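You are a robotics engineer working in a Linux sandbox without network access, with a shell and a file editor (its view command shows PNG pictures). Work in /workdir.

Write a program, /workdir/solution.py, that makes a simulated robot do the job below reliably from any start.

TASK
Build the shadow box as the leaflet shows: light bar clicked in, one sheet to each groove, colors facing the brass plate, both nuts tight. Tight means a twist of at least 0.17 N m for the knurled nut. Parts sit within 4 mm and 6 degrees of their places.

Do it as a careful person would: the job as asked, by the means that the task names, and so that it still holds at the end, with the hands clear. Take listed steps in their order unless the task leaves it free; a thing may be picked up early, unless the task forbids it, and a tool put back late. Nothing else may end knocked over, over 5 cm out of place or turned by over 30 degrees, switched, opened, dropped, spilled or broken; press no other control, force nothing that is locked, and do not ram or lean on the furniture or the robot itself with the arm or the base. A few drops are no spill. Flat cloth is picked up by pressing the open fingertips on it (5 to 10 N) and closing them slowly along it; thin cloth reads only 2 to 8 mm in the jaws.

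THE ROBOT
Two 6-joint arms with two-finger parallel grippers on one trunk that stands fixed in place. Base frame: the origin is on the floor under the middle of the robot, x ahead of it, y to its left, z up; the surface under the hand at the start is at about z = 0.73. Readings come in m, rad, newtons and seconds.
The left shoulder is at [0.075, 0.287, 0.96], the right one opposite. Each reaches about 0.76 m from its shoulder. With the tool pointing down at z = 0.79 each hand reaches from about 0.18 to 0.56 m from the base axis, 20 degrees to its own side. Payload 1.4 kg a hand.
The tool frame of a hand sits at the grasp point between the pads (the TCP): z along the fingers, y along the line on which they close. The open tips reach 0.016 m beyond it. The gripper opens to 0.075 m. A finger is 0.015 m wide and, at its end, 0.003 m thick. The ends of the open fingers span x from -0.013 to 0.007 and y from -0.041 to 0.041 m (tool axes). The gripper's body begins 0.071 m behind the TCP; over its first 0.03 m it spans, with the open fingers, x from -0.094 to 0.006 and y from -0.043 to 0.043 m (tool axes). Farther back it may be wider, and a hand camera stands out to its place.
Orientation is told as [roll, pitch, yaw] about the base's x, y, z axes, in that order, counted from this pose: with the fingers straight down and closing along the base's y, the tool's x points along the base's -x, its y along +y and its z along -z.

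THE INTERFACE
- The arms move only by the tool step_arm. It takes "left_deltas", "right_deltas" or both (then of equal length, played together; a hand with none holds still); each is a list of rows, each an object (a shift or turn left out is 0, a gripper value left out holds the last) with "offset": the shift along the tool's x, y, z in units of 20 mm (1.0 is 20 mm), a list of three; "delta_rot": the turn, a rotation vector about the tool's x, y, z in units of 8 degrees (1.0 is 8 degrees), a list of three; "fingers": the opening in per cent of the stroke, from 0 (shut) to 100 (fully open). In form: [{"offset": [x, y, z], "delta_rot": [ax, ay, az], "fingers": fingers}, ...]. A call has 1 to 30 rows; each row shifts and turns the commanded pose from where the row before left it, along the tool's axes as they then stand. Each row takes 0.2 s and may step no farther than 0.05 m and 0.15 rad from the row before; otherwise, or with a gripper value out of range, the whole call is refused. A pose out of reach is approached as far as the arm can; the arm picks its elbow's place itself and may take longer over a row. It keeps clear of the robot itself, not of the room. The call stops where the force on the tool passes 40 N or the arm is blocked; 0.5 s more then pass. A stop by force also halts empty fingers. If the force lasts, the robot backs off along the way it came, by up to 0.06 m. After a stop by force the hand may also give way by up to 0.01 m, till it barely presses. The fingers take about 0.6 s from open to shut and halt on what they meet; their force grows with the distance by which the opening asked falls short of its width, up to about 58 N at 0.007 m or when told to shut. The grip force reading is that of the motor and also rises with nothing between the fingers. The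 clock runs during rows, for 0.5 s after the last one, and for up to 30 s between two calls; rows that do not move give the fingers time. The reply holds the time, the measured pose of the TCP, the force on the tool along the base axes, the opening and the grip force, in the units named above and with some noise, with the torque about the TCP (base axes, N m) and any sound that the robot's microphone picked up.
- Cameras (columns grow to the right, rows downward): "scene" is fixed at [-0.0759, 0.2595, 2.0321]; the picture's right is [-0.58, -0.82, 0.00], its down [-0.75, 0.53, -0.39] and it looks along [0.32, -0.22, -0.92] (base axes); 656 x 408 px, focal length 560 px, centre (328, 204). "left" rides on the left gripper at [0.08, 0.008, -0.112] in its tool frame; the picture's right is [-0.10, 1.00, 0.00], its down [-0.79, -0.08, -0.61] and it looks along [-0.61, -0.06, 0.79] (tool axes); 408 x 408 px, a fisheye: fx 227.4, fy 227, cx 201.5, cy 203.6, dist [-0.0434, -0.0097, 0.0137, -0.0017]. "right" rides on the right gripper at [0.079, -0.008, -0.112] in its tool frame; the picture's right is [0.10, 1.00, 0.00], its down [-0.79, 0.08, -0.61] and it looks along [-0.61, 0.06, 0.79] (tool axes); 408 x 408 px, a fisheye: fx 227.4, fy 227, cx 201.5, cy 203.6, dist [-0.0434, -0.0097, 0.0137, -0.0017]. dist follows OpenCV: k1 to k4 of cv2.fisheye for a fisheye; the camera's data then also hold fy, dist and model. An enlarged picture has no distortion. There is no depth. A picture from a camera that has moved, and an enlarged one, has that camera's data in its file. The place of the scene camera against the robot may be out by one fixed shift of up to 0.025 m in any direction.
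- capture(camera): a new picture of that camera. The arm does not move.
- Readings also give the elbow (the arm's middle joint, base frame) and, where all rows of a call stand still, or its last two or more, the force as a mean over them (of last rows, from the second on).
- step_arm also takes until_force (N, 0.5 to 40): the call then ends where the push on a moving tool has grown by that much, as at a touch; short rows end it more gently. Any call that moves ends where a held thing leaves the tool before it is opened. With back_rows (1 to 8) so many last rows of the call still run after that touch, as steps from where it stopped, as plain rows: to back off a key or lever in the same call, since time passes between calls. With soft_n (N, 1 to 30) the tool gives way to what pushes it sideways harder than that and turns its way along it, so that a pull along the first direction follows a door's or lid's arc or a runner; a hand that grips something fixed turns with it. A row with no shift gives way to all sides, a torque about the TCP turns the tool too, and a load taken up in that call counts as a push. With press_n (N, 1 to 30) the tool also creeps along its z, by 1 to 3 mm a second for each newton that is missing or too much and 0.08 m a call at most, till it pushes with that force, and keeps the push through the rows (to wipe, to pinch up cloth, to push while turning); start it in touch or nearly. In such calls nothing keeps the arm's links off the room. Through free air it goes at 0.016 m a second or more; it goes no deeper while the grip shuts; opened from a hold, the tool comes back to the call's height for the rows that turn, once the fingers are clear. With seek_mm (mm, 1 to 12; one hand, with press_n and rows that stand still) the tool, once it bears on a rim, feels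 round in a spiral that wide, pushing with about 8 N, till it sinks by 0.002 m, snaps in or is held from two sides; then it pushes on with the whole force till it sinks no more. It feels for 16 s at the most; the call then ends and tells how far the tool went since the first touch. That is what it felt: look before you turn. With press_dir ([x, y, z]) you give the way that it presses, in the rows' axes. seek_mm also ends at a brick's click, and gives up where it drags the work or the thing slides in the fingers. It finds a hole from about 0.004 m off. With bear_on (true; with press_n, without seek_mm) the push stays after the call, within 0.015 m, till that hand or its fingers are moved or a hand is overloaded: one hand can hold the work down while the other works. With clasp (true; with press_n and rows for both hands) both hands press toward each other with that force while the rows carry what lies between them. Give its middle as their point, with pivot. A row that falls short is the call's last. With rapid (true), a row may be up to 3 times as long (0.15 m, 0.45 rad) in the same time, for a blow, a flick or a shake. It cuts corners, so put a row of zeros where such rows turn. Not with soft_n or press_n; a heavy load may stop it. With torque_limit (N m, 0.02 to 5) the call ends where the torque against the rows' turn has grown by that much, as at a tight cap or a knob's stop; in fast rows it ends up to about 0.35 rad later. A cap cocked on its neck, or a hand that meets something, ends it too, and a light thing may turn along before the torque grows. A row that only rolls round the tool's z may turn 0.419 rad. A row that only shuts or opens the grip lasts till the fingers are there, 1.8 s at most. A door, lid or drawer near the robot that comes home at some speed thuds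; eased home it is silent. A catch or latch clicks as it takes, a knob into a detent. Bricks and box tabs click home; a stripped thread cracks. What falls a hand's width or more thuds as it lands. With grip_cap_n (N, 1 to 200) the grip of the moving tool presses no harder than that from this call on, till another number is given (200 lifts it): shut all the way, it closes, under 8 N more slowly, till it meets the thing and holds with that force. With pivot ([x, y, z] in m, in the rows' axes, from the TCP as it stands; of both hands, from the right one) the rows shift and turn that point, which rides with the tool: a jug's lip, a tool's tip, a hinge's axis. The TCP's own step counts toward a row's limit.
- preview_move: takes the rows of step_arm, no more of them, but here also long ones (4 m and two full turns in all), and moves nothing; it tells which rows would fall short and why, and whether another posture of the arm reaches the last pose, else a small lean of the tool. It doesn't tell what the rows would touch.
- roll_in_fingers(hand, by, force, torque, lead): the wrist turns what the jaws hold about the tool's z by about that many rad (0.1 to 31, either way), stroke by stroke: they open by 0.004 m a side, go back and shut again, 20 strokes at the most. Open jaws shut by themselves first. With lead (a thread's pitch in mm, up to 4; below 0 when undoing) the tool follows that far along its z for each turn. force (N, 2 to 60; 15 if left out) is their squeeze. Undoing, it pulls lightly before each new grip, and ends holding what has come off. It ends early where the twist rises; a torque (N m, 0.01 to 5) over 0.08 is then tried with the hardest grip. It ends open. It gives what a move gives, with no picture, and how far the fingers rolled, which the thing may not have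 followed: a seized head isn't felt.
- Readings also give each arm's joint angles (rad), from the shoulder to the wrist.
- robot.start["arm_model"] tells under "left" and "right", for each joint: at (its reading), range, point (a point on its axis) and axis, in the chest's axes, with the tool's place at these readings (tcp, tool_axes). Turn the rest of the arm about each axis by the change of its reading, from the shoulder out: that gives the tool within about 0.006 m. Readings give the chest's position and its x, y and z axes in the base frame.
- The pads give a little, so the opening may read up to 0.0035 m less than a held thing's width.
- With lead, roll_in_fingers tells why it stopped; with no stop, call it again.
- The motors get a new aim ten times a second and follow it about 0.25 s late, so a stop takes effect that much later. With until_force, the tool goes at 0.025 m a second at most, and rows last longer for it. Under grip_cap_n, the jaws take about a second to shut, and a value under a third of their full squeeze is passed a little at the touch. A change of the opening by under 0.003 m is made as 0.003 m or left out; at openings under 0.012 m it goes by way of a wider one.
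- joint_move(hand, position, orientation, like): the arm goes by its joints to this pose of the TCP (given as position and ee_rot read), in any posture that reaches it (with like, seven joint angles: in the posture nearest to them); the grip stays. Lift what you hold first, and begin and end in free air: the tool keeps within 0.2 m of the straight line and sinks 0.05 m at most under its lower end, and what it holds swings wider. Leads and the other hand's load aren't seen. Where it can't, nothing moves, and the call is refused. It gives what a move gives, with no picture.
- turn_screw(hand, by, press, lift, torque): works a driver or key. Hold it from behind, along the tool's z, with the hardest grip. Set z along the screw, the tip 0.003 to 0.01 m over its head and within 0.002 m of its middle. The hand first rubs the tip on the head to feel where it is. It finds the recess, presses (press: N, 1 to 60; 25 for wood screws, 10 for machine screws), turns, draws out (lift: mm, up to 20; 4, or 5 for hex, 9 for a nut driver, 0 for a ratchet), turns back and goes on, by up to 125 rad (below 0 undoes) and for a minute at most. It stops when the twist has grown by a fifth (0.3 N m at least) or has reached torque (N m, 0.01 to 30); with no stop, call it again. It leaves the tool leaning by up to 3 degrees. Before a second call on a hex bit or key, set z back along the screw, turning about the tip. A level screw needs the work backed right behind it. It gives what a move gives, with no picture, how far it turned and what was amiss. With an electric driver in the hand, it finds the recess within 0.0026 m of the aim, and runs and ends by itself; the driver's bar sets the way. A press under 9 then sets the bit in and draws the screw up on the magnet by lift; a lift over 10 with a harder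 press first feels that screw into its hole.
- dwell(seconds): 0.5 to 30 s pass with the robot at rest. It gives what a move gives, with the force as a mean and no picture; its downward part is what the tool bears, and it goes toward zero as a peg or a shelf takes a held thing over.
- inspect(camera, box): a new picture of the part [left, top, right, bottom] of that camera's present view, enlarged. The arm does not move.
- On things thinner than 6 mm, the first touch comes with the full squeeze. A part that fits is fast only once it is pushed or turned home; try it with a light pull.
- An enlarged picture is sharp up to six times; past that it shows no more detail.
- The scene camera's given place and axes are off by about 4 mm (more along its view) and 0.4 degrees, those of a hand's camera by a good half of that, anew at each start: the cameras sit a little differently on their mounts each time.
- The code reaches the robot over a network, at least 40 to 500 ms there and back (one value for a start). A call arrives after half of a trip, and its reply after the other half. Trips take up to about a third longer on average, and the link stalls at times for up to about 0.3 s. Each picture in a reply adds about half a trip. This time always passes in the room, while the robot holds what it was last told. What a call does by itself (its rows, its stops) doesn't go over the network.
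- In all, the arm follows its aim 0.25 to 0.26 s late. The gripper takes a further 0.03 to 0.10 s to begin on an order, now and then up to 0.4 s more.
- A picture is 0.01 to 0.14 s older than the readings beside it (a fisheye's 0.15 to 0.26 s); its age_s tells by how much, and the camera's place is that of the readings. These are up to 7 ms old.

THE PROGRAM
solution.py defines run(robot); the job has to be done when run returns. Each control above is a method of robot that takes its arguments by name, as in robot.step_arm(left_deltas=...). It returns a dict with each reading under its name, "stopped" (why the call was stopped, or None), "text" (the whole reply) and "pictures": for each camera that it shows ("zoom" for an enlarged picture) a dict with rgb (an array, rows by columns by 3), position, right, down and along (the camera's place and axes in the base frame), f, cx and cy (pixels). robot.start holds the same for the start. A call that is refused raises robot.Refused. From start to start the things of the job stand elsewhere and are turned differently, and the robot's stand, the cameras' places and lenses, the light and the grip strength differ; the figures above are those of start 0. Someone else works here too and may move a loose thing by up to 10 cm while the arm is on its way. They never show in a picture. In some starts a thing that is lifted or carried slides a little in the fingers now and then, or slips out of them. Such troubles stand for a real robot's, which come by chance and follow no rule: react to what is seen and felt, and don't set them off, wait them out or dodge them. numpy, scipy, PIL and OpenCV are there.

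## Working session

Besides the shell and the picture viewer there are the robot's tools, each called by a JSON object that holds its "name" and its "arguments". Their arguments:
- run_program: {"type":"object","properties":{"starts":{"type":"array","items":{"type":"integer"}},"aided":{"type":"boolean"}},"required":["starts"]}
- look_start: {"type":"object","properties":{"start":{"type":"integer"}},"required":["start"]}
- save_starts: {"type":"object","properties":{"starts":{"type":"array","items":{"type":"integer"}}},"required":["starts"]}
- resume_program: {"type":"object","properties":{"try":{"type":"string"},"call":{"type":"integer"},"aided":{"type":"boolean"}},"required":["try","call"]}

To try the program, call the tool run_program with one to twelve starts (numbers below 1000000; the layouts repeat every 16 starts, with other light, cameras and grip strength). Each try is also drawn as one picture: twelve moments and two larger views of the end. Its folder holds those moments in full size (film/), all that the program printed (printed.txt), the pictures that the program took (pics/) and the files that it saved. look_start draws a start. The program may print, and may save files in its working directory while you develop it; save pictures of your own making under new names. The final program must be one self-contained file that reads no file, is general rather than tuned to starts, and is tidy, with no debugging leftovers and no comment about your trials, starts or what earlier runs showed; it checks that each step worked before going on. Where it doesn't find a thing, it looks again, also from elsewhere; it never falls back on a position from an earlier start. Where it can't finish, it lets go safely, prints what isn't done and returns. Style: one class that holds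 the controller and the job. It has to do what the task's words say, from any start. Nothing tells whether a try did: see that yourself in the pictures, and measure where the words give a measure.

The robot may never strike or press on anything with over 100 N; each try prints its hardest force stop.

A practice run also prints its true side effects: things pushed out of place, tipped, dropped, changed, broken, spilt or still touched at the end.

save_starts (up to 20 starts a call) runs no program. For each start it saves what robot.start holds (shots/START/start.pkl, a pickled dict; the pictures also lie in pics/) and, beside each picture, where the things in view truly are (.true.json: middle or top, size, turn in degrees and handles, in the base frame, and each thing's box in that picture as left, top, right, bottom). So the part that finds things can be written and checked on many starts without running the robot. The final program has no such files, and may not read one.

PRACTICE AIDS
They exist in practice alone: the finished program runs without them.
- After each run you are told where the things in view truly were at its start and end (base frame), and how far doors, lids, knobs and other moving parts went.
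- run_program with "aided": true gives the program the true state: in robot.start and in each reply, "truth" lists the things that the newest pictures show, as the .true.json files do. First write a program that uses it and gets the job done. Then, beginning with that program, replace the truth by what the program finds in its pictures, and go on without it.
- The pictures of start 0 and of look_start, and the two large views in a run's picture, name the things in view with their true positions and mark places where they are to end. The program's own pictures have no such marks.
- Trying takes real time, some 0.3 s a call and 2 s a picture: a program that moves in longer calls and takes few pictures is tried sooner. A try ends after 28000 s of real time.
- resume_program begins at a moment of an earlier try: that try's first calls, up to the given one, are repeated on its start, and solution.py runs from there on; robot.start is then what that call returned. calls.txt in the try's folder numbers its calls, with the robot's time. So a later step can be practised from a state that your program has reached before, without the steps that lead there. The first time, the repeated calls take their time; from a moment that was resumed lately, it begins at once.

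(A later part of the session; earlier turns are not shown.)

```bash
cd /workdir; cat src/c_vision.py src/d_filter.py
```

```text
# ---------------------------------------------------------------- pictures

def project(picture, points):
    """Pixels of points given in the camera's frame."""
    if "dist" in picture:
        radius = np.hypot(points[..., 0], points[..., 1]) + 1e-12
        angle = np.arctan2(radius, points[..., 2])
        scale = angle * np.polyval([*picture["dist"][::-1], 1], angle ** 2) / radius
    else:
        scale = 1 / np.maximum(points[..., 2], 1e-6)
    focal = picture["f"], picture.get("fy", picture["f"])
    return points[..., :2] * scale[..., None] * focal + (picture["cx"], picture["cy"])


def in_picture(picture, pixels, border=3):
    size = np.array(picture["rgb"].shape[1::-1])
    inside = ((pixels > border) & (pixels < size - border)).all(-1)
    if "dist" in picture:
        inside &= np.linalg.norm(pixels - size / 2, axis=-1) < 0.53 * size[0]
    return inside


def pick(image, pixels):
    grid = (pixels - 0.5).astype(np.float32)
    return cv2.remap(image, grid[..., 0], grid[..., 1], cv2.INTER_LINEAR,
                     borderMode=cv2.BORDER_REPLICATE)


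def screened(points, eye, planes):
    """Which points a convex piece hides from the eye."""
    start = points @ planes[:, :3].T + planes[:, 3] + 0.25 * MM
    slope = planes[:, :3] @ eye + planes[:, 3] + 0.25 * MM - start
    share = -start / np.where(abs(slope) < 1e-12, 1e-12, slope)
    enters = np.where(slope < 0, share, 0).max(1, initial=0)
    leaves = np.where(slope >= 0, share, 1).min(1, initial=1)
    return enters < leaves


def edge_profiles(picture, marks, reach):
    """Strength (0 to 1) and slope of colour steps across each mark, at half-pixel steps."""
    steps = np.arange(-2 * reach - 1, 2 * reach + 2) / 2
    across = marks.pixels[:, None] + steps[:, None] * marks.normals[:, None]
    along = marks.normals[:, None, ::-1] * (-1.5, 1.5)
    strips = [pick(picture["smooth"], across + k * along) for k in (-1, 0, 1)]
    strip = sum(strips) / 3
    change = strip[:, 2:] - strip[:, :-2]
    slope = np.linalg.norm(change, axis=2)
    askew = np.linalg.norm(strips[2] - strips[0], axis=2)[:, 1:-1] / 3
    contrast = (slope - askew - picture["grain"]) / (strip[:, 1:-1].mean(2) + 30)
    strength = np.clip(contrast / 0.07, 0, None)
    strength = strength / (1 + strength)
    strength[change.sum(2) * marks.tones[:, None] > 0] *= 0.3
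    peak = np.zeros_like(slope, bool)
    peak[:, 1:-1] = (slope[:, 1:-1] >= slope[:, 2:]) & (slope[:, 1:-1] > slope[:, :-2])
    return strength * peak * in_picture(picture, across[:, 1:-1], 1), slope


def nearest_edges(strength, slope, spread):
    """Distance to the likeliest edge across each mark, and that edge's strength."""
    steps = (np.arange(strength.shape[1]) - strength.shape[1] // 2) / 2
    best = (strength * np.exp(-0.5 * (steps / spread) ** 2)).argmax(1).clip(1, len(steps) - 2)
    rows = np.arange(len(best))
    before, middle, after = (slope[rows, best + k] for k in (-1, 0, 1))
    shift = (before - after) / np.minimum(2 * (before - 2 * middle + after), -1e-6)
    return steps[best] + shift.clip(-0.5, 0.5) / 2, strength[rows, best]


def likeliest_shift(strength, modes, rng):
    """Anneals a swarm over the uncertain directions; modes holds pixels per sigma."""
    sizes = np.sqrt((modes ** 2).mean(0))
    swarm = rng.normal(size=(1500, len(sizes))) * 1.3
    swarm[0] = 0
    middle, rows = strength.shape[1] // 2, np.arange(len(strength)) * strength.shape[1]
    blur = max(sizes[0] / 2.5, 1.2)
    while True:
        width = int(4 * blur) + 1
        field = strength.copy()
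        for k in range(1, width):
            fade = np.exp(-0.5 * (k / 2 / blur) ** 2)
            np.maximum(field[:, k:], strength[:, :-k] * fade, out=field[:, k:])
            np.maximum(field[:, :-k], strength[:, k:] * fade, out=field[:, :-k])
        cells = (swarm @ modes.T * 2 + middle + 0.5).astype(int).clip(0, 2 * middle)
        scores = field.ravel()[cells + rows].mean(1) - 0.002 * (swarm ** 2).sum(1)
        elite = swarm[np.argsort(-scores)[:100]]
        if blur < 0.8:
            return elite[0]
        swarm = np.repeat(elite, 12, axis=0)
        swarm += rng.normal(size=swarm.shape) * np.minimum(0.5 * blur / sizes, 0.6)
        swarm[:100] = elite
        blur /= 1.3


# ---------------------------------------------------------------- the job

# An arm's errors: joint zeros, sag per N m, its base, its camera's mount, and what is left.
ZERO, SAG, BASE, MOUNT, REST = (slice(6 * k, 6 * k + 6) for k in range(5))
REST_SPREAD = np.repeat([0.7 * MM, 0.2 * DEG], 3)
ARM_SPREAD = np.r_[np.array([1, 1, 1, 2.5, 2.5, 2.5]) * DEG,
                   np.array([0.01, 0.1, 0.15, 0.6, 0.6, 0.01]) * DEG,
                   np.repeat([5 * MM, 0.6 * DEG], 3), np.repeat([2 * MM, 0.25 * DEG], 3), REST_SPREAD]
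# What makes an arm lag its aim, in the order of lag_terms.
OFFSET, WEIGHT = slice(6, 12), slice(14, 15)
LAG_SPREAD = np.r_[np.full(6, 0.3), np.repeat([1.5 * MM, 0.25 * DEG], 3), 0.04, 0.04, 0.5]
LAG_DRIFT = np.r_[np.full(6, 0.02), np.repeat([0.5 * MM, 0.1 * DEG], 3), 0.005, 0.005, 0.02]
AIM_SCATTER = np.repeat([0.5 * MM, 0.13 * DEG], 3)


def spread(x=0.05, y=0.05, z=0.05, roll=0.02, pitch=0.02, yaw=0.02):
    """Standard deviations of a pose, from millimetres and degrees."""
    return np.array([x * MM, y * MM, z * MM, roll * DEG, pitch * DEG, yaw * DEG])


class Setback(Exception):
    """A step has not worked."""


class ShadowBoxJob:
    def __init__(self, robot):
        self.robot = robot
        self.rng = np.random.default_rng(0)
        self.parts = {}
        self.furniture = np.array([[(-1, -2, 0), (2, 2, TABLE)], [(-0.3, -0.41, 0.84), (0.16, 0.41, 0.893)],
                                   [(-0.3, -0.2, 0), (0.02, 0.2, 2)]])
        self.arms = {hand: SimpleNamespace(index=30 * k, errors=np.zeros(30), joints=None)
                     for k, hand in enumerate(HANDS)}
        self.covariance = np.diag(np.tile(ARM_SPREAD, 2) ** 2)
        self.note(robot.start)
        self.lenses = {name: robot.start["pictures"].get(name) or robot.capture(camera=name)["pictures"][name]
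                       for name in (*HANDS, "scene")}
        self.put("scene", self.given_camera(self.lenses["scene"]), spread(14, 14, 14, 0.4, 0.4, 0.4))
        for hand, arm in self.arms.items():
            arm.mount = inverse(arm.read) @ self.given_camera(self.lenses[hand])
            arm.aim, arm.wish, arm.way = arm.read, arm.joints, np.zeros(6)
            arm.lag, arm.trust = np.r_[np.ones(6), np.zeros(9)], np.diag(LAG_SPREAD ** 2)

    # ------------------------------------------------------------ the model of the scene

    def note(self, reply):
        """Takes in the readings; the farther an arm has gone, the less its last sight holds."""
        self.reply = reply
        for hand, arm in self.arms.items():
            angles = Rotation.from_euler("xyz", reply[hand + "_ee_rot"]).as_matrix()
            arm.read = frame(reply[hand + "_position"], angles @ DOWN)
            arm.gap = reply[hand + "_finger_gap"]
            arm.force = np.array(reply[hand + "_force"])
            joints = solve(hand, arm.read)
            if arm.joints is not None:
                self.fade(arm, np.exp(-0.01 - np.linalg.norm(joints - arm.joints) / 0.8))
            arm.joints = joints

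    def fade(self, arm, kept):
        rest = np.arange(30)[REST] + arm.index
        arm.errors[REST] *= kept
        self.covariance[rest] *= kept
        self.covariance[:, rest] *= kept
        self.covariance[rest, rest] += REST_SPREAD ** 2 * (1 - kept ** 2)

    @staticmethod
    def given_camera(picture):
        axes = np.array([picture["right"], picture["down"], picture["along"]]).T
        return frame(picture["position"], Rotation.from_matrix(axes).as_matrix())

    def put(self, name, pose, doubt, parent=None, form=None):
        """Enters a part anew, at a pose in its parent's frame: a part, a hand or the room."""
        if name not in self.parts:
            self.parts[name] = SimpleNamespace(index=len(self.covariance), form=form)
            self.covariance = np.pad(self.covariance, (0, 6))
        part = self.parts[name]
        part.pose, part.parent = pose, parent
        own = np.arange(6) + part.index
        self.covariance[own] = self.covariance[:, own] = 0
        self.covariance[own, own] = doubt ** 2

    def loosen(self, name, doubt):
        own = np.arange(6) + self.parts[name].index
        self.covariance[own, own] += doubt ** 2

    def true_tool(self, hand, joints):
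        """Where the tool truly is at these readings, and how that follows from the errors."""
        arm, base = self.arms[hand], frame(shoulder(hand))
        torques = gravity_torques(*chain(hand, joints))
        points, axes, tool = chain(hand, joints + arm.errors[ZERO] + arm.errors[SAG] * torques)
        tool = base @ nudge(arm.errors[BASE]) @ inverse(base) @ tool @ nudge(arm.errors[REST])
        slopes = np.zeros((6, len(self.covariance)))
        own = slopes[:, arm.index:arm.index + 30]
        own[:, ZERO] = np.c_[np.cross(points, axes), axes].T
        own[:, SAG] = own[:, ZERO] * torques
        own[:, BASE], own[:, REST] = adjoint(base), adjoint(tool)
        return tool, slopes

    def locate(self, name):
        """Pose of a part or a tool in the room, with its slopes along the filter's state."""
        if name is None:
            return np.eye(4), np.zeros((6, len(self.covariance)))
        if name in self.arms:
            return self.true_tool(name, self.arms[name].joints)
        part = self.parts[name]
        pose, slopes = self.locate(part.parent)
        pose = pose @ part.pose
        slopes[:, part.index:part.index + 6] = adjoint(pose)
        return pose, slopes

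    def where(self, name):
        return self.locate(name)[0]

    def camera(self, hand):
        if hand == "scene":
            return self.locate(hand)
        arm = self.arms[hand]
        pose, slopes = self.locate(hand)
        pose = pose @ arm.mount @ nudge(arm.errors[MOUNT])
        slopes[:, arm.index:arm.index + 30][:, MOUNT] = adjoint(pose)
        return pose, slopes

    def state(self):
        return ({hand: arm.errors.copy() for hand, arm in self.arms.items()},
                {name: part.pose for name, part in self.parts.items()})

    def set_state(self, state, change):
        for hand, arm in self.arms.items():
            arm.errors = state[0][hand] + change[arm.index:arm.index + 30]
        for name, part in self.parts.items():
            part.pose = state[1][name] @ nudge(change[part.index:part.index + 6])

    # ------------------------------------------------------------ seeing

    def photo(self, hand, points=None, margin=8):
        """A picture from a hand, enlarged about these points if any are given."""
        if points is None:
            picture = self.robot.capture(camera=hand)["pictures"][hand]
        else:
            lens = self.lenses[hand]
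            pixels = project(lens, carry(inverse(self.camera(hand)[0]), points))
            size = np.array(lens["rgb"].shape[1::-1])
            pixels = pixels.clip(0.08 * size, 0.92 * size)
            middle = (pixels.min(0) + pixels.max(0)) / 2
            half = np.maximum(np.ptp(pixels, axis=0) / 2 + margin, 30)
            box = np.r_[middle - half, middle + half].clip(*np.outer((0.04, 0.96), np.tile(size, 2)))
            picture = self.robot.inspect(camera=hand, box=[int(v) for v in box])["pictures"]["zoom"]
        return self.develop(hand, picture)

    def develop(self, hand, picture):
        smooth = cv2.GaussianBlur(picture["rgb"].astype(np.float32), (0, 0), 0.6)
        grain = np.median(np.linalg.norm(smooth[:, 1:] - smooth[:, :-1], axis=2))
        return dict(picture, hand=hand, smooth=smooth, grain=0.5 * grain + 0.3)

    def in_sight(self, points, eye, gone=None):
        """Which points no part and no hand hides."""
        seen = np.ones(len(points), bool)
        for name, form in self.things().items():
            back = inverse(self.where(name))
            own, own_eye = carry(back, points), carry(back, eye)
            for planes in form.planes * (name != gone):
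                seen[seen] = ~screened(own[seen], own_eye, planes)
        return seen

    def marks_on(self, picture, names):
        """Points along the parts' edges that the picture should show."""
        camera = self.camera(picture["hand"])[0]
        found = []
        for number, name in enumerate(names):
            pose, edges = self.where(name), self.things()[name].edges
            to_camera = inverse(camera) @ pose
            rays = unit(inverse(to_camera)[:3, 3] - edges[:, :3])
            facing = np.c_[(edges[:, 6:9] * rays).sum(1), (edges[:, 9:12] * rays).sum(1)]
            outline = facing.prod(1) < 0
            shown = outline | (facing.min(1) > 0) & (edges[:, 12] == 0)
            ends = project(picture, carry(to_camera, edges[:, :6].reshape(-1, 2, 3)))
            lengths = np.linalg.norm(ends[:, 1] - ends[:, 0], axis=1)
            counts = np.round(np.minimum(lengths / 5, 150) + 0.15).astype(int) * shown
            which = np.repeat(np.arange(len(edges)), counts)
            share = (np.arange(len(which)) - (np.cumsum(counts) - counts)[which] + 0.5) / counts[which]
            edges, course = edges[which], edges[which, 3:6] - edges[which, :3]
            own = edges[:, :3] + share[:, None] * course
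            found.append(np.c_[carry(pose, own), own, unit(course), edges[:, 6:9] + edges[:, 9:12],
                               edges[:, 13] * outline[which], np.full(len(own), number), which, share])
        table = np.vstack(found)
        ahead = carry(inverse(camera), table[:, :3])
        table = table[in_picture(picture, project(picture, ahead)) & (ahead[:, 2] > 0.01)]
        table = table[self.in_sight(table[:, :3], camera[:3, 3])]
        return SimpleNamespace(own=table[:, 3:6], course=table[:, 6:9], outward=table[:, 9:12],
                               tone=table[:, 12], part=table[:, 13].astype(int), names=names,
                               edge=table[:, 14].astype(int), share=table[:, 15])

    def lay(self, picture, marks):
        """Lays the marks over the picture; slopes tells how the state shifts them crosswise."""
        camera, camera_slopes = self.camera(picture["hand"])
        count = len(marks.own)
        marks.pixels, marks.normals = np.zeros((2, count, 2))
        marks.tones, marks.scales = np.zeros((2, count))
        marks.slopes = np.zeros((count, len(self.covariance)))
        for number, name in enumerate(marks.names):
            mine = marks.part == number
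            pose, slopes = self.locate(name)
            points = carry(pose, marks.own[mine])
            pixels = project(picture, carry(inverse(camera), points))
            flow = np.stack([project(picture, carry(inverse(camera), points + 1e-5 * axis)) - pixels
                             for axis in np.eye(3)], axis=2) / 1e-5
            normals = unit(np.einsum("nij,nj->ni", flow, marks.course[mine] @ pose[:3, :3].T))
            normals = normals[:, ::-1] * (-1, 1)
            pull = np.einsum("ni,nij->nj", normals, flow)
            outward = (pull * (marks.outward[mine] @ pose[:3, :3].T)).sum(1)
            marks.pixels[mine], marks.normals[mine] = pixels, normals
            marks.tones[mine] = marks.tone[mine] * np.sign(outward)
            marks.scales[mine] = np.linalg.norm(pull, axis=1)
            marks.slopes[mine] = np.c_[pull, np.cross(points, pull)] @ (slopes - camera_slopes)

    def match(self, picture, names):
        """Fits the named parts to a picture and returns the fit, without taking it over."""
        start, change = self.state(), np.zeros(len(self.covariance))
        values, vectors = np.linalg.eigh(self.covariance)
        root = vectors * np.sqrt(values.clip(0))
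        fit = SimpleNamespace(start=start, change=change, covariance=self.covariance, quality=0.0,
                              count=0, surprise=0.0)
        marks = self.marks_on(picture, names)
        if len(marks.own) < 30:
            return fit
        self.lay(picture, marks)
        modes = marks.slopes @ root
        reach = int(min(3 * np.sqrt((modes ** 2).sum(1).max()) + 4, 90))
        _, sizes, ways = np.linalg.svd(modes, full_matrices=False)
        ways = ways[sizes > 0.5 * np.sqrt(len(modes))][:8]
        white = np.zeros(len(root))
        if len(ways):
            few = slice(None, None, len(modes) // 500 + 1)
            strength = edge_profiles(picture, marks, reach)[0]
            white = likeliest_shift(strength[few], modes[few] @ ways.T, self.rng) @ ways
        for number, slack in enumerate((3.0, 2.0, 1.5, 1.0, 1.0)):
            self.set_state(start, root @ white)
            if number in (0, 2):
                marks = self.marks_on(picture, names)
            if len(marks.own) < 30:
                self.set_state(start, change)
                return fit
            self.lay(picture, marks)
            noise = np.hypot(0.35, 0.12 * MM * marks.scales)
            offsets, strength = nearest_edges(*edge_profiles(picture, marks, 7), 1.5 * slack * noise[:, None] / 0.5)
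            modes, step = marks.slopes @ root, np.zeros(len(root))
            for _ in range(3):
                misses = (offsets - modes @ step) / (slack * noise)
                weights = strength / (1 + misses ** 2 / 2) ** 2 / (2.5 * noise) ** 2
                information = np.eye(len(root)) + modes.T @ (modes * weights[:, None])
                step = np.linalg.solve(information, modes.T @ (weights * offsets) - white)
            white = white + step
        misses = (offsets - modes @ step) / noise
        marks.hits = np.minimum(2 * strength, 1) * np.exp(-misses ** 2 / 4.5)
        marks.offsets, marks.strength = offsets - modes @ step, strength
        marks.targets = marks.pixels + offsets[:, None] * marks.normals
        fit.change, fit.covariance = root @ white, root @ np.linalg.solve(information, root.T)
        fit.quality, fit.count, fit.surprise = marks.hits.mean(), len(misses), np.linalg.norm(white)
        fit.marks = marks
        self.set_state(start, change)
        return fit

    def adopt(self, fit):
        self.set_state(fit.start, fit.change)
        self.covariance = (fit.covariance + fit.covariance.T) / 2

    def see(self, picture, *names, least=0.4):
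        """Updates the model from a picture if the named parts are found in it."""
        fit = self.match(picture, names)
        if fit.quality >= least:
            self.adopt(fit)
        return fit.quality >= least

    def outline(self, *names):
        return np.vstack([carry(self.where(name), self.parts[name].form.corners) for name in names])

    def look(self, hand, *names, about=None, least=0.4):
        """Takes an enlarged picture of parts and tells if they were found in it."""
        picture = self.photo(hand, self.outline(*names) if about is None else about)
        return self.see(picture, *names, least=least)

    def sight_fingers(self, hand):
        """The fingertips show how the camera sits on its mount."""
        self.grip(hand, 0.03)
        self.look(hand, hand, about=carry(self.where(hand), [(0, -0.025, 0.016), (0, 0.025, -0.02)]),
                  least=0.6)
```

```bash
cd /workdir; cat src/e_motion.py src/f_plan.py src/g_hold.py
```

```text
    # ------------------------------------------------------------ moving

    def joints_for(self, hand, pose):
        """The readings at which the tool truly stands at this pose."""
        errors, base = self.arms[hand].errors, frame(shoulder(hand))
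        plain = base @ inverse(base @ nudge(errors[BASE])) @ pose @ inverse(nudge(errors[REST]))
        joints = solve(hand, plain) - errors[ZERO]
        return joints - errors[SAG] * gravity_torques(*chain(hand, joints))

    def rows_to(self, hand, aim):
        arm = self.arms[hand]
        step = twist_of(inverse(arm.aim) @ aim)
        count = int(max(np.linalg.norm(step[:3]) / 0.049, np.linalg.norm(step[3:]) / 0.148)) + 1
        arm.aim = aim
        return [{"offset": list(turn(-step[3:] * k / count) @ step[:3] / count / 0.02),
                 "delta_rot": list(step[3:] / count / (8 * DEG))} for k in range(count)]

    def play(self, hand, path, free=True, push=(0, 0, 0), **limits):
        """Passes through joint readings, one a row, leading the soft joints by what they lag."""
        arm, rows = self.arms[hand], []
        start = arm.joints
        if free:
            arm.wish, arm.way = start, np.zeros(6)
        for count, joints in enumerate([*path, path[-1]]):
            arm.way, arm.wish = (arm.way + (joints - arm.wish) / 0.002).clip(-1, 1), joints
            strain = screws(hand, joints)[:3].T @ push / STIFFNESS * min((count + 1) / len(path), 1)
            aim = joints + lag_terms(hand, joints, arm.way) @ arm.lag + strain
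            rows += self.rows_to(hand, chain(hand, aim.clip(JOINT_LOW - 0.05, JOINT_HIGH - 0.005))[2])
        for k in range(0, len(rows), 30):
            self.note(self.robot.step_arm(**{hand + "_deltas": rows[k:k + 30]}, **limits))
            if self.reply["stopped"]:
                self.lose_aim(hand)
                raise Setback(f"the {hand} arm was stopped: {self.reply['stopped']}")
        if free:
            self.learn_lag(hand, np.linalg.norm(arm.joints - start))

    def lose_aim(self, hand):
        """The robot has set the arm's aim by itself, to about where the arm stands."""
        arm = self.arms[hand]
        arm.aim, arm.wish, arm.way = arm.read, arm.joints, np.zeros(6)
        self.unlearn(hand, OFFSET, 0.0, 2 * LAG_SPREAD[OFFSET])

    def unlearn(self, hand, terms, value, doubt):
        arm, terms = self.arms[hand], np.arange(len(LAG_SPREAD))[terms]
        arm.lag[terms] = value
        arm.trust[terms] = arm.trust[:, terms] = 0
        arm.trust[terms, terms] = doubt ** 2

    def learn_lag(self, hand, way_gone):
        """Each joint that has just slid shows how far it lags."""
        arm = self.arms[hand]
        slid = abs(arm.way) == 1
        terms = lag_terms(hand, arm.joints, arm.way)[slid]
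        surprise = (solve(hand, arm.aim) - arm.joints)[slid] - terms @ arm.lag
        scatter = terms[:, OFFSET] * AIM_SCATTER
        arm.trust += np.diag(LAG_DRIFT ** 2) * (0.2 + min(way_gone / 0.3, 2))
        expected = terms @ arm.trust @ terms.T + scatter @ scatter.T + np.eye(slid.sum()) * 0.0012 ** 2
        expected *= max(1, surprise @ np.linalg.solve(expected, surprise) / 15)
        gain = np.linalg.solve(expected, terms @ arm.trust).T
        arm.lag += gain @ surprise
        arm.trust -= gain @ terms @ arm.trust

    def glide(self, hand, *poses, pace=0.012, free=True, **options):
        """Moves the tool along straight lines; in contact it goes on from where it was told to be."""
        arm, path = self.arms[hand], []
        last = self.true_tool(hand, arm.joints if free else arm.wish)[0]
        for pose in poses:
            step = twist_of(inverse(last) @ pose)
            length = max(np.linalg.norm(step[:3]), 0.25 * np.linalg.norm(step[3:]), 1e-6)
            shares = np.linspace(0, 1, int(length / pace) + 2)[1:]
            if free and pose is poses[-1]:
                easing = 1 - np.array([6, 3, 1.2, 0.3]) * MM / length
                shares = np.union1d(shares, easing[easing > 1 - shares[0]])
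            path += [self.joints_for(hand, between(last, pose, share)) for share in shares]
            last = pose
        self.play(hand, path, free, **options)

    def swing(self, hand, *postures, pace=0.1):
        """Moves by the joints, starting and ending each leg gently."""
        path = [self.arms[hand].joints]
        for goal in postures:
            count = int(np.linalg.norm(goal - path[-1]) / pace) + 3
            speeds = np.minimum(np.minimum(np.arange(count) + 1, count - np.arange(count)), 3)
            path += list(path[-1] + np.outer(np.cumsum(speeds) / speeds.sum(), goal - path[-1]))
        self.play(hand, path[1:])

    def grip(self, hand, gap, **options):
        rows = [{"fingers": float(np.clip(gap / 0.075 * 100, 0, 100))}]
        self.note(self.robot.step_arm(**{hand + "_deltas": rows}, **options))
        return self.arms[hand].gap

    # ------------------------------------------------------------ keeping clear

    def things(self):
        """The shapes of both hands and of all parts."""
        forms = {hand: hand_shape(round(arm.gap / MM)) for hand, arm in self.arms.items()}
        forms.update({name: part.form for name, part in self.parts.items() if part.form})
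        return forms

    def load(self, hand):
        return [name for name, part in self.parts.items() if part.parent == hand]

    def gauge(self, hand, gap=None, ignore=(), laden=True):
        """A function that tells how much room the arm has, beyond its doubt, at some readings."""
        other, load = OTHER[hand], self.load(hand)
        links = arm_points(other, self.arms[other].joints)
        fixed = np.vstack([self.furniture, np.stack([links - 0.05, links + 0.05], axis=1)])
        world = [(np.eye(4), fixed)]
        for name, form in self.things().items():
            if name not in (hand, *load, *ignore):
                world.append((inverse(self.where(name)), form.boxes + np.c_[both(0.02 * (name == other))].T))
        body = [hand_shape(round((self.arms[hand].gap if gap is None else gap) / MM)).skin]
        body += [carry(self.parts[name].pose, self.parts[name].form.skin) for name in load if laden]
        body = np.vstack(body)
        margins = np.r_[0.5 * MM + 0.04 * np.linalg.norm(body - TIP, axis=1), np.full(len(links), 0.045)]

        def clearance(joints):
            points = np.vstack([carry(self.true_tool(hand, joints)[0], body), arm_points(hand, joints)])
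            least = 0.03
            for back, boxes in world:
                own = carry(back, points)
                near = outside(own, boxes[:, 0].min(0), boxes[:, 1].max(0)) < margins + least
                if near.any():
                    gaps = outside(own[near, None], boxes[:, 0], boxes[:, 1]).min(1)
                    least = min(least, (gaps - margins[near]).min())
            return least
        return clearance

    def best_pose(self, hand, options, gap=None, ignore=(), spare=0.0):
        """Of options (cost, poses to be reached), the number of the one with the most room."""
        clearance = self.gauge(hand, gap, ignore, laden=False)
        postures = [[self.joints_for(hand, pose) for pose in poses] for _, poses in options]
        costs = [cost + np.exp(-min(map(joint_room, joints)) / (4 * DEG))
                 for (cost, _), joints in zip(options, postures)]
        best, least = None, np.inf
        for number in np.argsort(costs):
            cost = costs[number]
            for joints in postures[number]:
                if cost < least:
                    cost += np.exp((spare - clearance(joints)) / (2 * MM))
            if cost < least:
                best, least = number, cost
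        return best, least

    def route(self, hand, goal):
        """Postures that lead to the goal through free air, from a lazily checked road map."""
        start, clearance = self.arms[hand].joints, self.gauge(hand)
        ends = [(chain(hand, joints)[2], clearance(joints)) for joints in (start, goal)]

        def free(joints):
            tool = chain(hand, joints)[2]
            needs = [room + 0.15 * np.linalg.norm(tool[:3, 3] - pose[:3, 3]) for pose, room in ends]
            return clearance(joints) > min(12 * MM, *needs) - 1.5 * MM

        nodes, checked = [start, goal], {}
        for count in (0, 20, 60, 200):
            for share in self.rng.uniform(-0.4, 1.4, count).clip(0, 1):
                pose = chain(hand, start + share * (goal - start))[2]
                pose[:3, 3] += Z * self.rng.uniform(0, 0.16) + self.rng.normal(size=3) * self.rng.uniform(0, 0.08)
                joints = solve(hand, pose).clip(JOINT_LOW + 0.05, JOINT_HIGH - 0.05)
                if free(joints):
                    nodes.append(joints)
            lengths = np.linalg.norm(np.array(nodes)[:, None] - nodes, axis=2) + 0.05
            for _ in range(3 * count + 1):
                for (a, b), passable in checked.items():
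                    lengths[a, b] *= passable
                before = dijkstra(lengths, indices=1, return_predecessors=True)[1]
                if before[0] < 0:
                    break
                way = [0]
                while way[-1] != 1:
                    way.append(before[way[-1]])
                for a, b in zip(way, way[1:]):
                    if (a, b) not in checked:
                        steps = np.linspace(nodes[a], nodes[b], int(lengths[a, b] / 0.035) + 2)
                        checked[a, b] = checked[b, a] = all(map(free, self.rng.permutation(steps)))
                    if not checked[a, b]:
                        break
                else:
                    return [nodes[k] for k in way[1:]]
        raise Setback(f"the {hand} arm finds no free way")

    def travel(self, hand, pose):
        goal = self.joints_for(hand, pose).clip(JOINT_LOW + 0.02, JOINT_HIGH - 0.02)
        if abs(goal - self.arms[hand].joints).max() > 0.03:
            self.swing(hand, *self.route(hand, goal))

    def park(self, hand):
        side = HANDS[hand]
        self.travel(hand, frame((0.21, 0.44 * side, 1.02), pointing(40 * DEG * side, 10 * DEG)))

    # ------------------------------------------------------------ taking hold

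    def close_in(self, hand, name, grasp, gap):
        """Brings the open fingers round a part, and looks twice on the way."""
        self.grip(hand, gap)
        self.travel(hand, lifted(self.where(name) @ grasp, 0.035))
        for height, doubt in ((0.022, spread(4, 4, yaw=2)), (0, spread(1, 1, yaw=0.5))):
            self.loosen(name, doubt)
            if not self.look(hand, name):
                raise Setback(f"the {name} is not where it was")
            self.glide(hand, lifted(self.where(name) @ grasp, height), pace=0.008)

    def attach(self, name, parent, doubt):
        self.put(name, inverse(self.where(parent)) @ self.where(name), doubt, parent)

    def relax(self, hand):
        """Takes the strain out of an arm that has been held back."""
        self.play(hand, [self.arms[hand].joints])

    def drag(self, hand, name, grasp, wall, poses):
        """Pinches a wall of a thing and slides the thing over the table through these poses."""
        self.close_in(hand, name, grasp, wall + 5.5 * MM)
        if abs(self.grip(hand, 0) - wall + MM) > 3 * MM:
            raise Setback(f"the fingers have missed the {name}")
        self.attach(name, hand, spread(1, 1, 1, 1, 1, 1))
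        self.glide(hand, *[pose @ grasp for pose in poses], free=False)
        trail = (poses[-1] - self.where(name))[:2, 3].clip(-0.02, 0.02)
        self.glide(hand, spot(*trail) @ poses[-1] @ grasp, free=False)
        self.relax(hand)
        pose = self.where(name)
        self.put(name, spot(*pose[:2, 3], TABLE, heading(pose)), spread(5, 5, yaw=4))
        self.grip(hand, wall + 5 * MM)
        self.glide(hand, lifted(self.where(hand), 0.03))
        self.look(hand, name)

    def choose_grasp(self, hand, name, grasps, gap, stations):
        """Of grasps (cost, pose on the part), the one that suits the part here and at its stations."""
        here = self.where(name)
        options = [(cost, [pose @ grasp for pose in (here, lifted(here, 0.035), *stations)])
                   for cost, grasp in grasps]
        number, cost = self.best_pose(hand, options, gap, ignore=[name])
        return grasps[number][1], cost

    def pick_up(self, hand, name, grasp, width, gap, rise):
        self.close_in(hand, name, grasp, gap)
        if abs(self.grip(hand, 0) - width + MM) > 2.2 * MM:
            raise Setback(f"the fingers have missed the {name}")
        askew = twist_of(inverse(self.where(hand)) @ self.where(name) @ grasp)
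        self.put(name, nudge(askew * (1, 0, 1, 0, 1, 0)) @ inverse(grasp), spread(), hand)
        self.loosen_in_hand(name, spread(1, 0.3, 1, 0.5, 1.5, 1))
        self.unlearn(hand, WEIGHT, 0.0, 1.0)
        self.relax(hand)
        self.rise(hand, rise)

    def rise(self, hand, height):
        """Goes straight up, as far as the arm reaches."""
        poses = [lifted(self.where(hand), h) for h in np.arange(height, 0.015, -0.01)]
        self.glide(hand, next((p for p in poses if joint_room(self.joints_for(hand, p)) > 0.04), poses[-1]))

    def loosen_in_hand(self, name, doubt):
        part = self.parts[name]
        own, modes = slice(part.index, part.index + 6), adjoint(inverse(part.pose)) * doubt
        self.covariance[own, own] += modes @ modes.T

    def hold_at(self, hand, name, pose):
        """The tool's pose that puts the part in it at this pose."""
        return pose @ inverse(self.parts[name].pose)

    def face_plinth(self):
        """Turns the plinth's brass plate to the robot, where both hands reach all of it."""
        middle = (self.where("paper tray")[:3, 3] + self.where("wood tray")[:3, 3]) / 2
        goal = spot(max(0.28, middle[0] - 0.11), middle[1], TABLE, -np.pi / 2)
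        for _ in range(4):
            pose = self.where("plinth")
            angle = wrap(heading(goal) - heading(pose))
            if abs(angle) < 8 * DEG and np.linalg.norm((pose - goal)[:3, 3]) < 0.02:
                return
            plans = []
            for hand in HANDS:
                ways = []
                for side, x, share in product(both(1), (0.33, 0.36, 0.39), (1, 0.5)):
                    grasp = pinch((-20 * side, 50.8, 21.5), np.pi / 2 * (1 - side))
                    poses = [spot(x, goal[1, 3], TABLE, heading(pose) + share * angle * k)
                             for k in np.linspace(0, 1, 9)] + [goal] * (share == 1)
                    ways.append((1 - share + abs(x - pose[0, 3]), grasp, poses))
                options = [(cost, [lifted(p @ grasp, 0.01) for p in (lifted(pose, 0.025), pose, *poses)])
                           for cost, grasp, poses in ways]
                number, cost = self.best_pose(hand, options, 0.028, ignore=["plinth"])
                plans.append((cost, hand, *ways[number][1:]))
            _, hand, grasp, poses = min(plans, key=lambda plan: plan[0])
            self.park(OTHER[hand])
            self.drag(hand, "plinth", grasp, 22.5 * MM, poses)
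        raise Setback("the plinth would not turn")
```

```bash
cd /workdir; cat src/h_seat.py src/i_steps.py tmp/steps.py
```

```text
    # ------------------------------------------------------------ setting in

    def watch(self, hand, points, yaw):
        """Sets a free hand's camera where it sees some points from aside; tells if it got there."""
        arm, options = self.arms[hand], []
        self.grip(hand, 0.075)
        for aside, tilt, distance in product(range(-45, 46, 15), (0, 15, 30, 45), (0.23, 0.28, 0.33)):
            target = arm.mount[:3, 3] + distance * turn(-Y * 22 * DEG) @ Z
            pose = frame(points.mean(0), pointing(yaw + aside * DEG, tilt * DEG)) @ frame(-target)
            if joint_room(self.joints_for(hand, pose)) > 0:
                hidden = 1 - self.in_sight(points, carry(pose, arm.mount[:3, 3]), hand).mean()
                options.append((5 * hidden + (aside / 60) ** 2 + 4 * distance - tilt / 100, [pose]))
        for _ in range(min(4, len(options))):
            number, cost = self.best_pose(hand, options, spare=0.015)
            with suppress(Setback):
                if cost < 7:
                    self.travel(hand, options.pop(number)[1][0])
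                    return True
        return False

    def built(self):
        """The plinth and the wooden parts on it."""
        return ["plinth"] + [name for name in self.load("plinth") if name.endswith(("side", "lid"))]

    def foot(self, name):
        corners = self.parts[name].form.corners
        return corners[corners[:, 2] < MM]

    def off_place(self, name, place):
        """How far a part's foot is beside and above its place on the plinth."""
        foot = self.foot(name)
        shifts = carry(inverse(self.where("plinth") @ place) @ self.where(name), foot) - foot
        return np.linalg.norm(shifts[:, :2], axis=1).max(), shifts[:, 2].mean()

    def over(self, name, place, height):
        """The tool's pose that holds a part over its place on the plinth."""
        return lifted(self.where("plinth") @ place, height) @ inverse(self.parts[name].pose)

    def sight_load(self, name):
        """Measures a held part against the plinth."""
        self.loosen_in_hand(name, spread(0.5, 0.1, 0.5, 0.2, 0.7, 0.2))
        self.loosen("plinth", spread(1, 1, yaw=0.5))
        middle = carry(self.where(name), self.foot(name)).mean(0)
        about = np.vstack([self.outline(name), middle + 0.06 * np.vstack([np.eye(3), -np.eye(3)])])
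        for camera in self.cameras:
            if not self.look(camera, name, *self.built(), about=about):
                raise Setback(f"the {name} is not seen over the plinth")

    def enter(self, hand, name, place, rim):
        """Dabs a held part at an opening, whose rim it meets at this height, till it goes in."""
        for attempt in range(28):
            if attempt % 4 == 0:
                self.glide(hand, self.over(name, place, rim + 7 * MM))
                self.sight_load(name)
            self.glide(hand, self.over(name, place, rim + 3.5 * MM))
            if self.off_place(name, place)[0] < 1.8 * MM:
                self.glide(hand, self.over(name, place, rim - 6 * MM), pace=2 * MM, free=False)
                if self.off_place(name, place)[1] < rim - 2 * MM:
                    return
        raise Setback(f"the {name} does not go in")

    def bring(self, hand, name, place, rim, yaw=None):
        """Carries a part over its place; the other hand may watch it, facing the given way."""
        self.travel(hand, self.over(name, place, rim + 0.015))
        self.cameras = [hand]
        if yaw is not None:
            foot = carry(lifted(self.where("plinth") @ place, rim + 8 * MM), self.foot(name))
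            if self.watch(OTHER[hand], np.linspace(foot, foot.mean(0), 3, endpoint=False).reshape(-1, 3), yaw):
                self.cameras.append(OTHER[hand])
        self.sight_load(name)

    def press(self, hand, name, place, force):
        """Pushes a part down on its place and returns how high above it the part stays."""
        self.glide(hand, self.over(name, place, 0), pace=5 * MM, free=False)
        self.play(hand, [self.arms[hand].wish] * 3, free=False, push=-force * Z)
        return self.off_place(name, place)[1]

    def let_go(self, hand, name, place, gap, doubt):
        self.relax(hand)
        self.put(name, place, doubt, "plinth")
        self.grip(hand, gap)
        self.unlearn(hand, WEIGHT, 0.0, 0.3)
        self.rise(hand, 0.04)

    # ------------------------------------------------------------ the leaflet's steps

    def on_plinth(self, place, *heights):
        return [lifted(self.where("plinth") @ place, height) for height in heights]

    def fit_bar(self):
        name, place = "light bar", spot(0, 35 * MM, 22 * MM)
        grasps = [(tilt / 50 + abs(x) / 500, pinch((x, 0, 7), yaw * DEG, tilt * DEG))
                  for x in (-20, 0, 20) for yaw in (0, 180) for tilt in (0, 10, 20)]
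        grasp, _ = self.choose_grasp("right", name, grasps, 16 * MM, self.on_plinth(place, 0, 0.03))
        self.pick_up("right", name, grasp, 8.6 * MM, 16 * MM, 0.04)
        self.bring("right", name, place, 4.5 * MM)
        self.enter("right", name, place, 4.5 * MM)
        for force in (8, 14, 20, 26, 32):
            self.press("right", name, place, force)
            if "heard" in self.reply["text"]:
                break
        self.sight_load(name)
        self.let_go("right", name, place, 14 * MM, spread(0.3, 0.3, 1))

    def take(self, hand, name, grasps, width, gap, place, height):
        """Picks a part up by the grasp that also suits its place, and lifts it by this height."""
        grasp, _ = self.choose_grasp(hand, name, grasps, width + 5 * MM, self.on_plinth(place, 0, height))
        self.pick_up(hand, name, grasp, width, gap, height)

    def take_side(self, hand, name, place, way):
        grasps = [(abs(tilt) / 40, pinch((0, 21 * way, 110), 90 * DEG * way, tilt * DEG))
                  for tilt in (-10, 0, 10, 20)]
        self.take(hand, name, grasps, 14 * MM, 26 * MM, place, 0.05)

    def set_down(self, hand, name, place, gap):
        """Stands a part where the other hand reaches it."""
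        self.bring(hand, name, place, 0)
        self.glide(hand, self.over(name, place, 5 * MM))
        self.glide(hand, self.over(name, place, -4 * MM), pace=2 * MM, free=False)
        self.let_go(hand, name, place, gap, spread(2, 2, yaw=2))
        self.park(hand)

    def fit_side(self, hand, name):
        side = HANDS[hand]
        place = spot(-78.25 * MM * side, 0, 8 * MM, np.pi / 2 * (1 - side))
        if hand == "right":
            halt = spot(0, 0, 26 * MM, -np.pi / 2)
            self.park(hand)
            self.take_side("left", name, halt, 1)
            self.set_down("left", name, halt, 26 * MM)
        self.take_side(hand, name, place, side)
        self.bring(hand, name, place, 18 * MM, 60 * DEG * side)
        self.enter(hand, name, place, 18 * MM)
        for force in (4, 10, 20):
            if self.press(hand, name, place, force) < 1.5 * MM:
                break
        self.sight_load(name)
        self.let_go(hand, name, place, 21 * MM, spread(0.3, 0.3, 0.3, 0.2, 0.7, 0.2))

    def fit_sheet(self, hand, name, groove):
        place = spot(0, (3 - groove) * 14 * MM, 26 * MM)
        grasps = [(abs(x) / 500 + tilt / 200, pinch((x, 0, 100), np.pi / 2 * (1 - HANDS[hand]), tilt * DEG))
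                  for x in (-30, -15, 0, 15, 30) for tilt in range(0, 41, 5)]
        self.take(hand, name, grasps, 2.4 * MM, 24 * MM, place, 0.122)
        self.bring(hand, name, place, 114 * MM)
        self.enter(hand, name, place, 114 * MM)
        self.glide(hand, self.over(name, place, 2 * MM), pace=6 * MM, free=False)
        self.sight_load(name)
        self.let_go(hand, name, place, 7 * MM, spread(2, 0.5, 0.5, 0.3, 0.3, 0.3))

    def fit_lid(self):
        name, place = "lid", spot(z=140 * MM)
        grasps = [(abs(yaw - 180) / 300 + tilt / 30, pinch((0, 0, 21), yaw * DEG, tilt * DEG))
                  for yaw in range(90, 181, 15) for tilt in (0, 10)]
        self.take("right", name, grasps, 22 * MM, 36 * MM, place, 0.05)
        self.bring("right", name, place, 27 * MM, -60 * DEG)
        self.enter("right", name, place, 27 * MM)
        self.press("right", name, place, 3)
        self.sight_load(name)
        self.let_go("right", name, place, 34 * MM, spread(0.5, 0.5, 0.3, 0.2, 0.2, 0.3))

    def take_nut(self, hand, name, target, yaws):
        """Picks a nut up; returns its pose over the target with the hand turned one of the given ways."""
        here = self.where(name)
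        plans = [(pinch((0, 0, 3), first * DEG - heading(here)), spot(*target, (last - first) * DEG + heading(here) - heading(self.where("plinth"))), k)
                 for first in range(-90, 91, 15) for k, last in enumerate(yaws)]
        options = [(0.1 * k, [here @ grasp, lifted(here, 0.035) @ grasp] + [p @ grasp for p in self.on_plinth(place, 0, 0.03)])
                   for grasp, place, k in plans]
        grasp, place, _ = plans[self.best_pose(hand, options, 32 * MM, ignore=[name])[0]]
        self.pick_up(hand, name, grasp, 22.4 * MM, 32 * MM, 0.04)
        return place

    def start_nut(self, hand, name):
        """Slips a nut over a rod, down to where the thread begins."""
        side = HANDS[hand]
        if hand == "left":
            self.park(hand)
            self.set_down("right", name, self.take_nut("right", name, (0, -40 * MM, 152 * MM), (60, 45, 75, 90)), 32 * MM)
        place = self.take_nut(hand, name, (-99 * MM * side, 0, 152 * MM), -side * np.array([45, 30, 60]))
        self.bring(hand, name, place, 15 * MM)
        self.enter(hand, name, place, 15 * MM)
        self.press(hand, name, place, 0)
        self.relax(hand)
        self.put(name, lifted(place, 6 * MM), spread(0.3, 0.3, 1), "plinth")
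        self.grip(hand, 38 * MM)

    def round_nut(self, name, yaw):
        return frame(self.where(name)[:3, 3]) @ pinch((0, 0, 4), yaw)

    def sweep(self, hand, name):
        """The hand's turns, clockwise, for the longest stroke that it can make on a nut."""
        yaws = np.arange(105, -106, -7.5) * DEG - HANDS[hand] * 45 * DEG
        fine = [joint_room(self.joints_for(hand, self.round_nut(name, yaw))) > 0.06 for yaw in yaws]
        return max(np.split(yaws, np.flatnonzero(np.diff(fine)) + 1)[not fine[0]::2], key=len)

    def wind_back(self, hand, name, yaw):
        """Turns the open hand round a nut for a new stroke; returns the nut's height over the lid."""
        now = heading(self.where(hand) @ frame(rotation=DOWN))
        now += 2 * np.pi * round((yaw - now - np.pi / 2) / (2 * np.pi))
        turns = np.linspace(now, yaw, int(abs(yaw - now) / 0.135) + 2)[1:]
        self.glide(hand, *[self.round_nut(name, a) for a in turns], pace=0.05)
        self.sight_nut(hand, name)
        self.glide(hand, self.round_nut(name, yaw))
        return self.parts[name].pose[2, 3] - self.parts["lid"].pose[2, 3] - 12 * MM

    def sight_nut(self, hand, name):
        self.loosen("plinth", spread(1.5, 1.5, yaw=1))
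        self.loosen(name, spread(z=0.4))
        if not self.look(hand, name, *self.built(), about=carry(self.where(name), 5 * NUT.corners)):
            raise Setback(f"the {name} is not seen on its rod")

    def stroke(self, hand, name, yaws):
        """Turns a nut on; returns the angle after which it was tight, if it was."""
        if abs(self.grip(hand, 0) - 21.5 * MM) > 2.5 * MM:
            raise Setback(f"the fingers have missed the {name}")
        start, tight = self.where(hand), False
        try:
            self.glide(hand, *[self.round_nut(name, yaw) for yaw in yaws], pace=0.05, free=False,
                       torque_limit=0.25)
        except Setback:
            tight = "torque" in self.reply["stopped"]
        angle = (heading(start) - heading(self.where(hand)) + 0.5) % (2 * np.pi) - 0.5
        self.relax(hand)
        self.grip(hand, 38 * MM)
        self.parts[name].pose = lifted(self.parts[name].pose, -angle / (2 * np.pi) * MM)
        return angle if tight else np.inf

    def screw(self, hand, name, slack=None):
        """Turns a nut till it is tight or, given a slack, till it stands about so high over the lid."""
        yaws = self.sweep(hand, name)
        if np.linalg.norm((self.where(hand) - self.round_nut(name, 0))[:3, 3]) > 8 * MM:
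            self.grip(hand, 38 * MM)
            self.travel(hand, lifted(self.round_nut(name, yaws[0]), 0.025))
            self.sight_nut(hand, name)
        for _ in range(int(70 / (yaws[0] - yaws[-1]))):
            height = self.wind_back(hand, name, yaws[0])
            if slack and height < slack or self.stroke(hand, name, yaws) < 0.5 and height < 1.5 * MM:
                self.rise(hand, 0.03)
                return
        raise Setback(f"the {name} does not come tight")
def steps(j):
    yield 'plinth',j.face_plinth
    yield 'bar',lambda:(j.park('left'),j.fit_bar(),j.park('right'))
    yield 'near',lambda:j.fit_side('left','near side')
    yield 'far',lambda:(j.fit_side('right','far side'),j.park('left'))
    for k,n in enumerate(['back board','moon','fir','squirrel','cat','rabbit','front pane']):
        h='right' if ' ' in n else 'left'
        yield n,lambda:(j.park(OTHER[h]),j.fit_sheet(h,n,k))
    yield 'lid',lambda:(j.park('left'),j.fit_lid(),j.park('left'))
    yield 'nut1',lambda:(j.start_nut('right','first nut'),j.screw('right','first nut',1.8*MM))
    yield 'nut2',lambda:(j.start_nut('left','second nut'),j.screw('left','second nut'),j.park('left'))
    yield 'tight1',lambda:(j.screw('right','first nut'),j.park('right'))
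    yield 'tight2',lambda:(j.screw('left','second nut'),j.park('left'))
```

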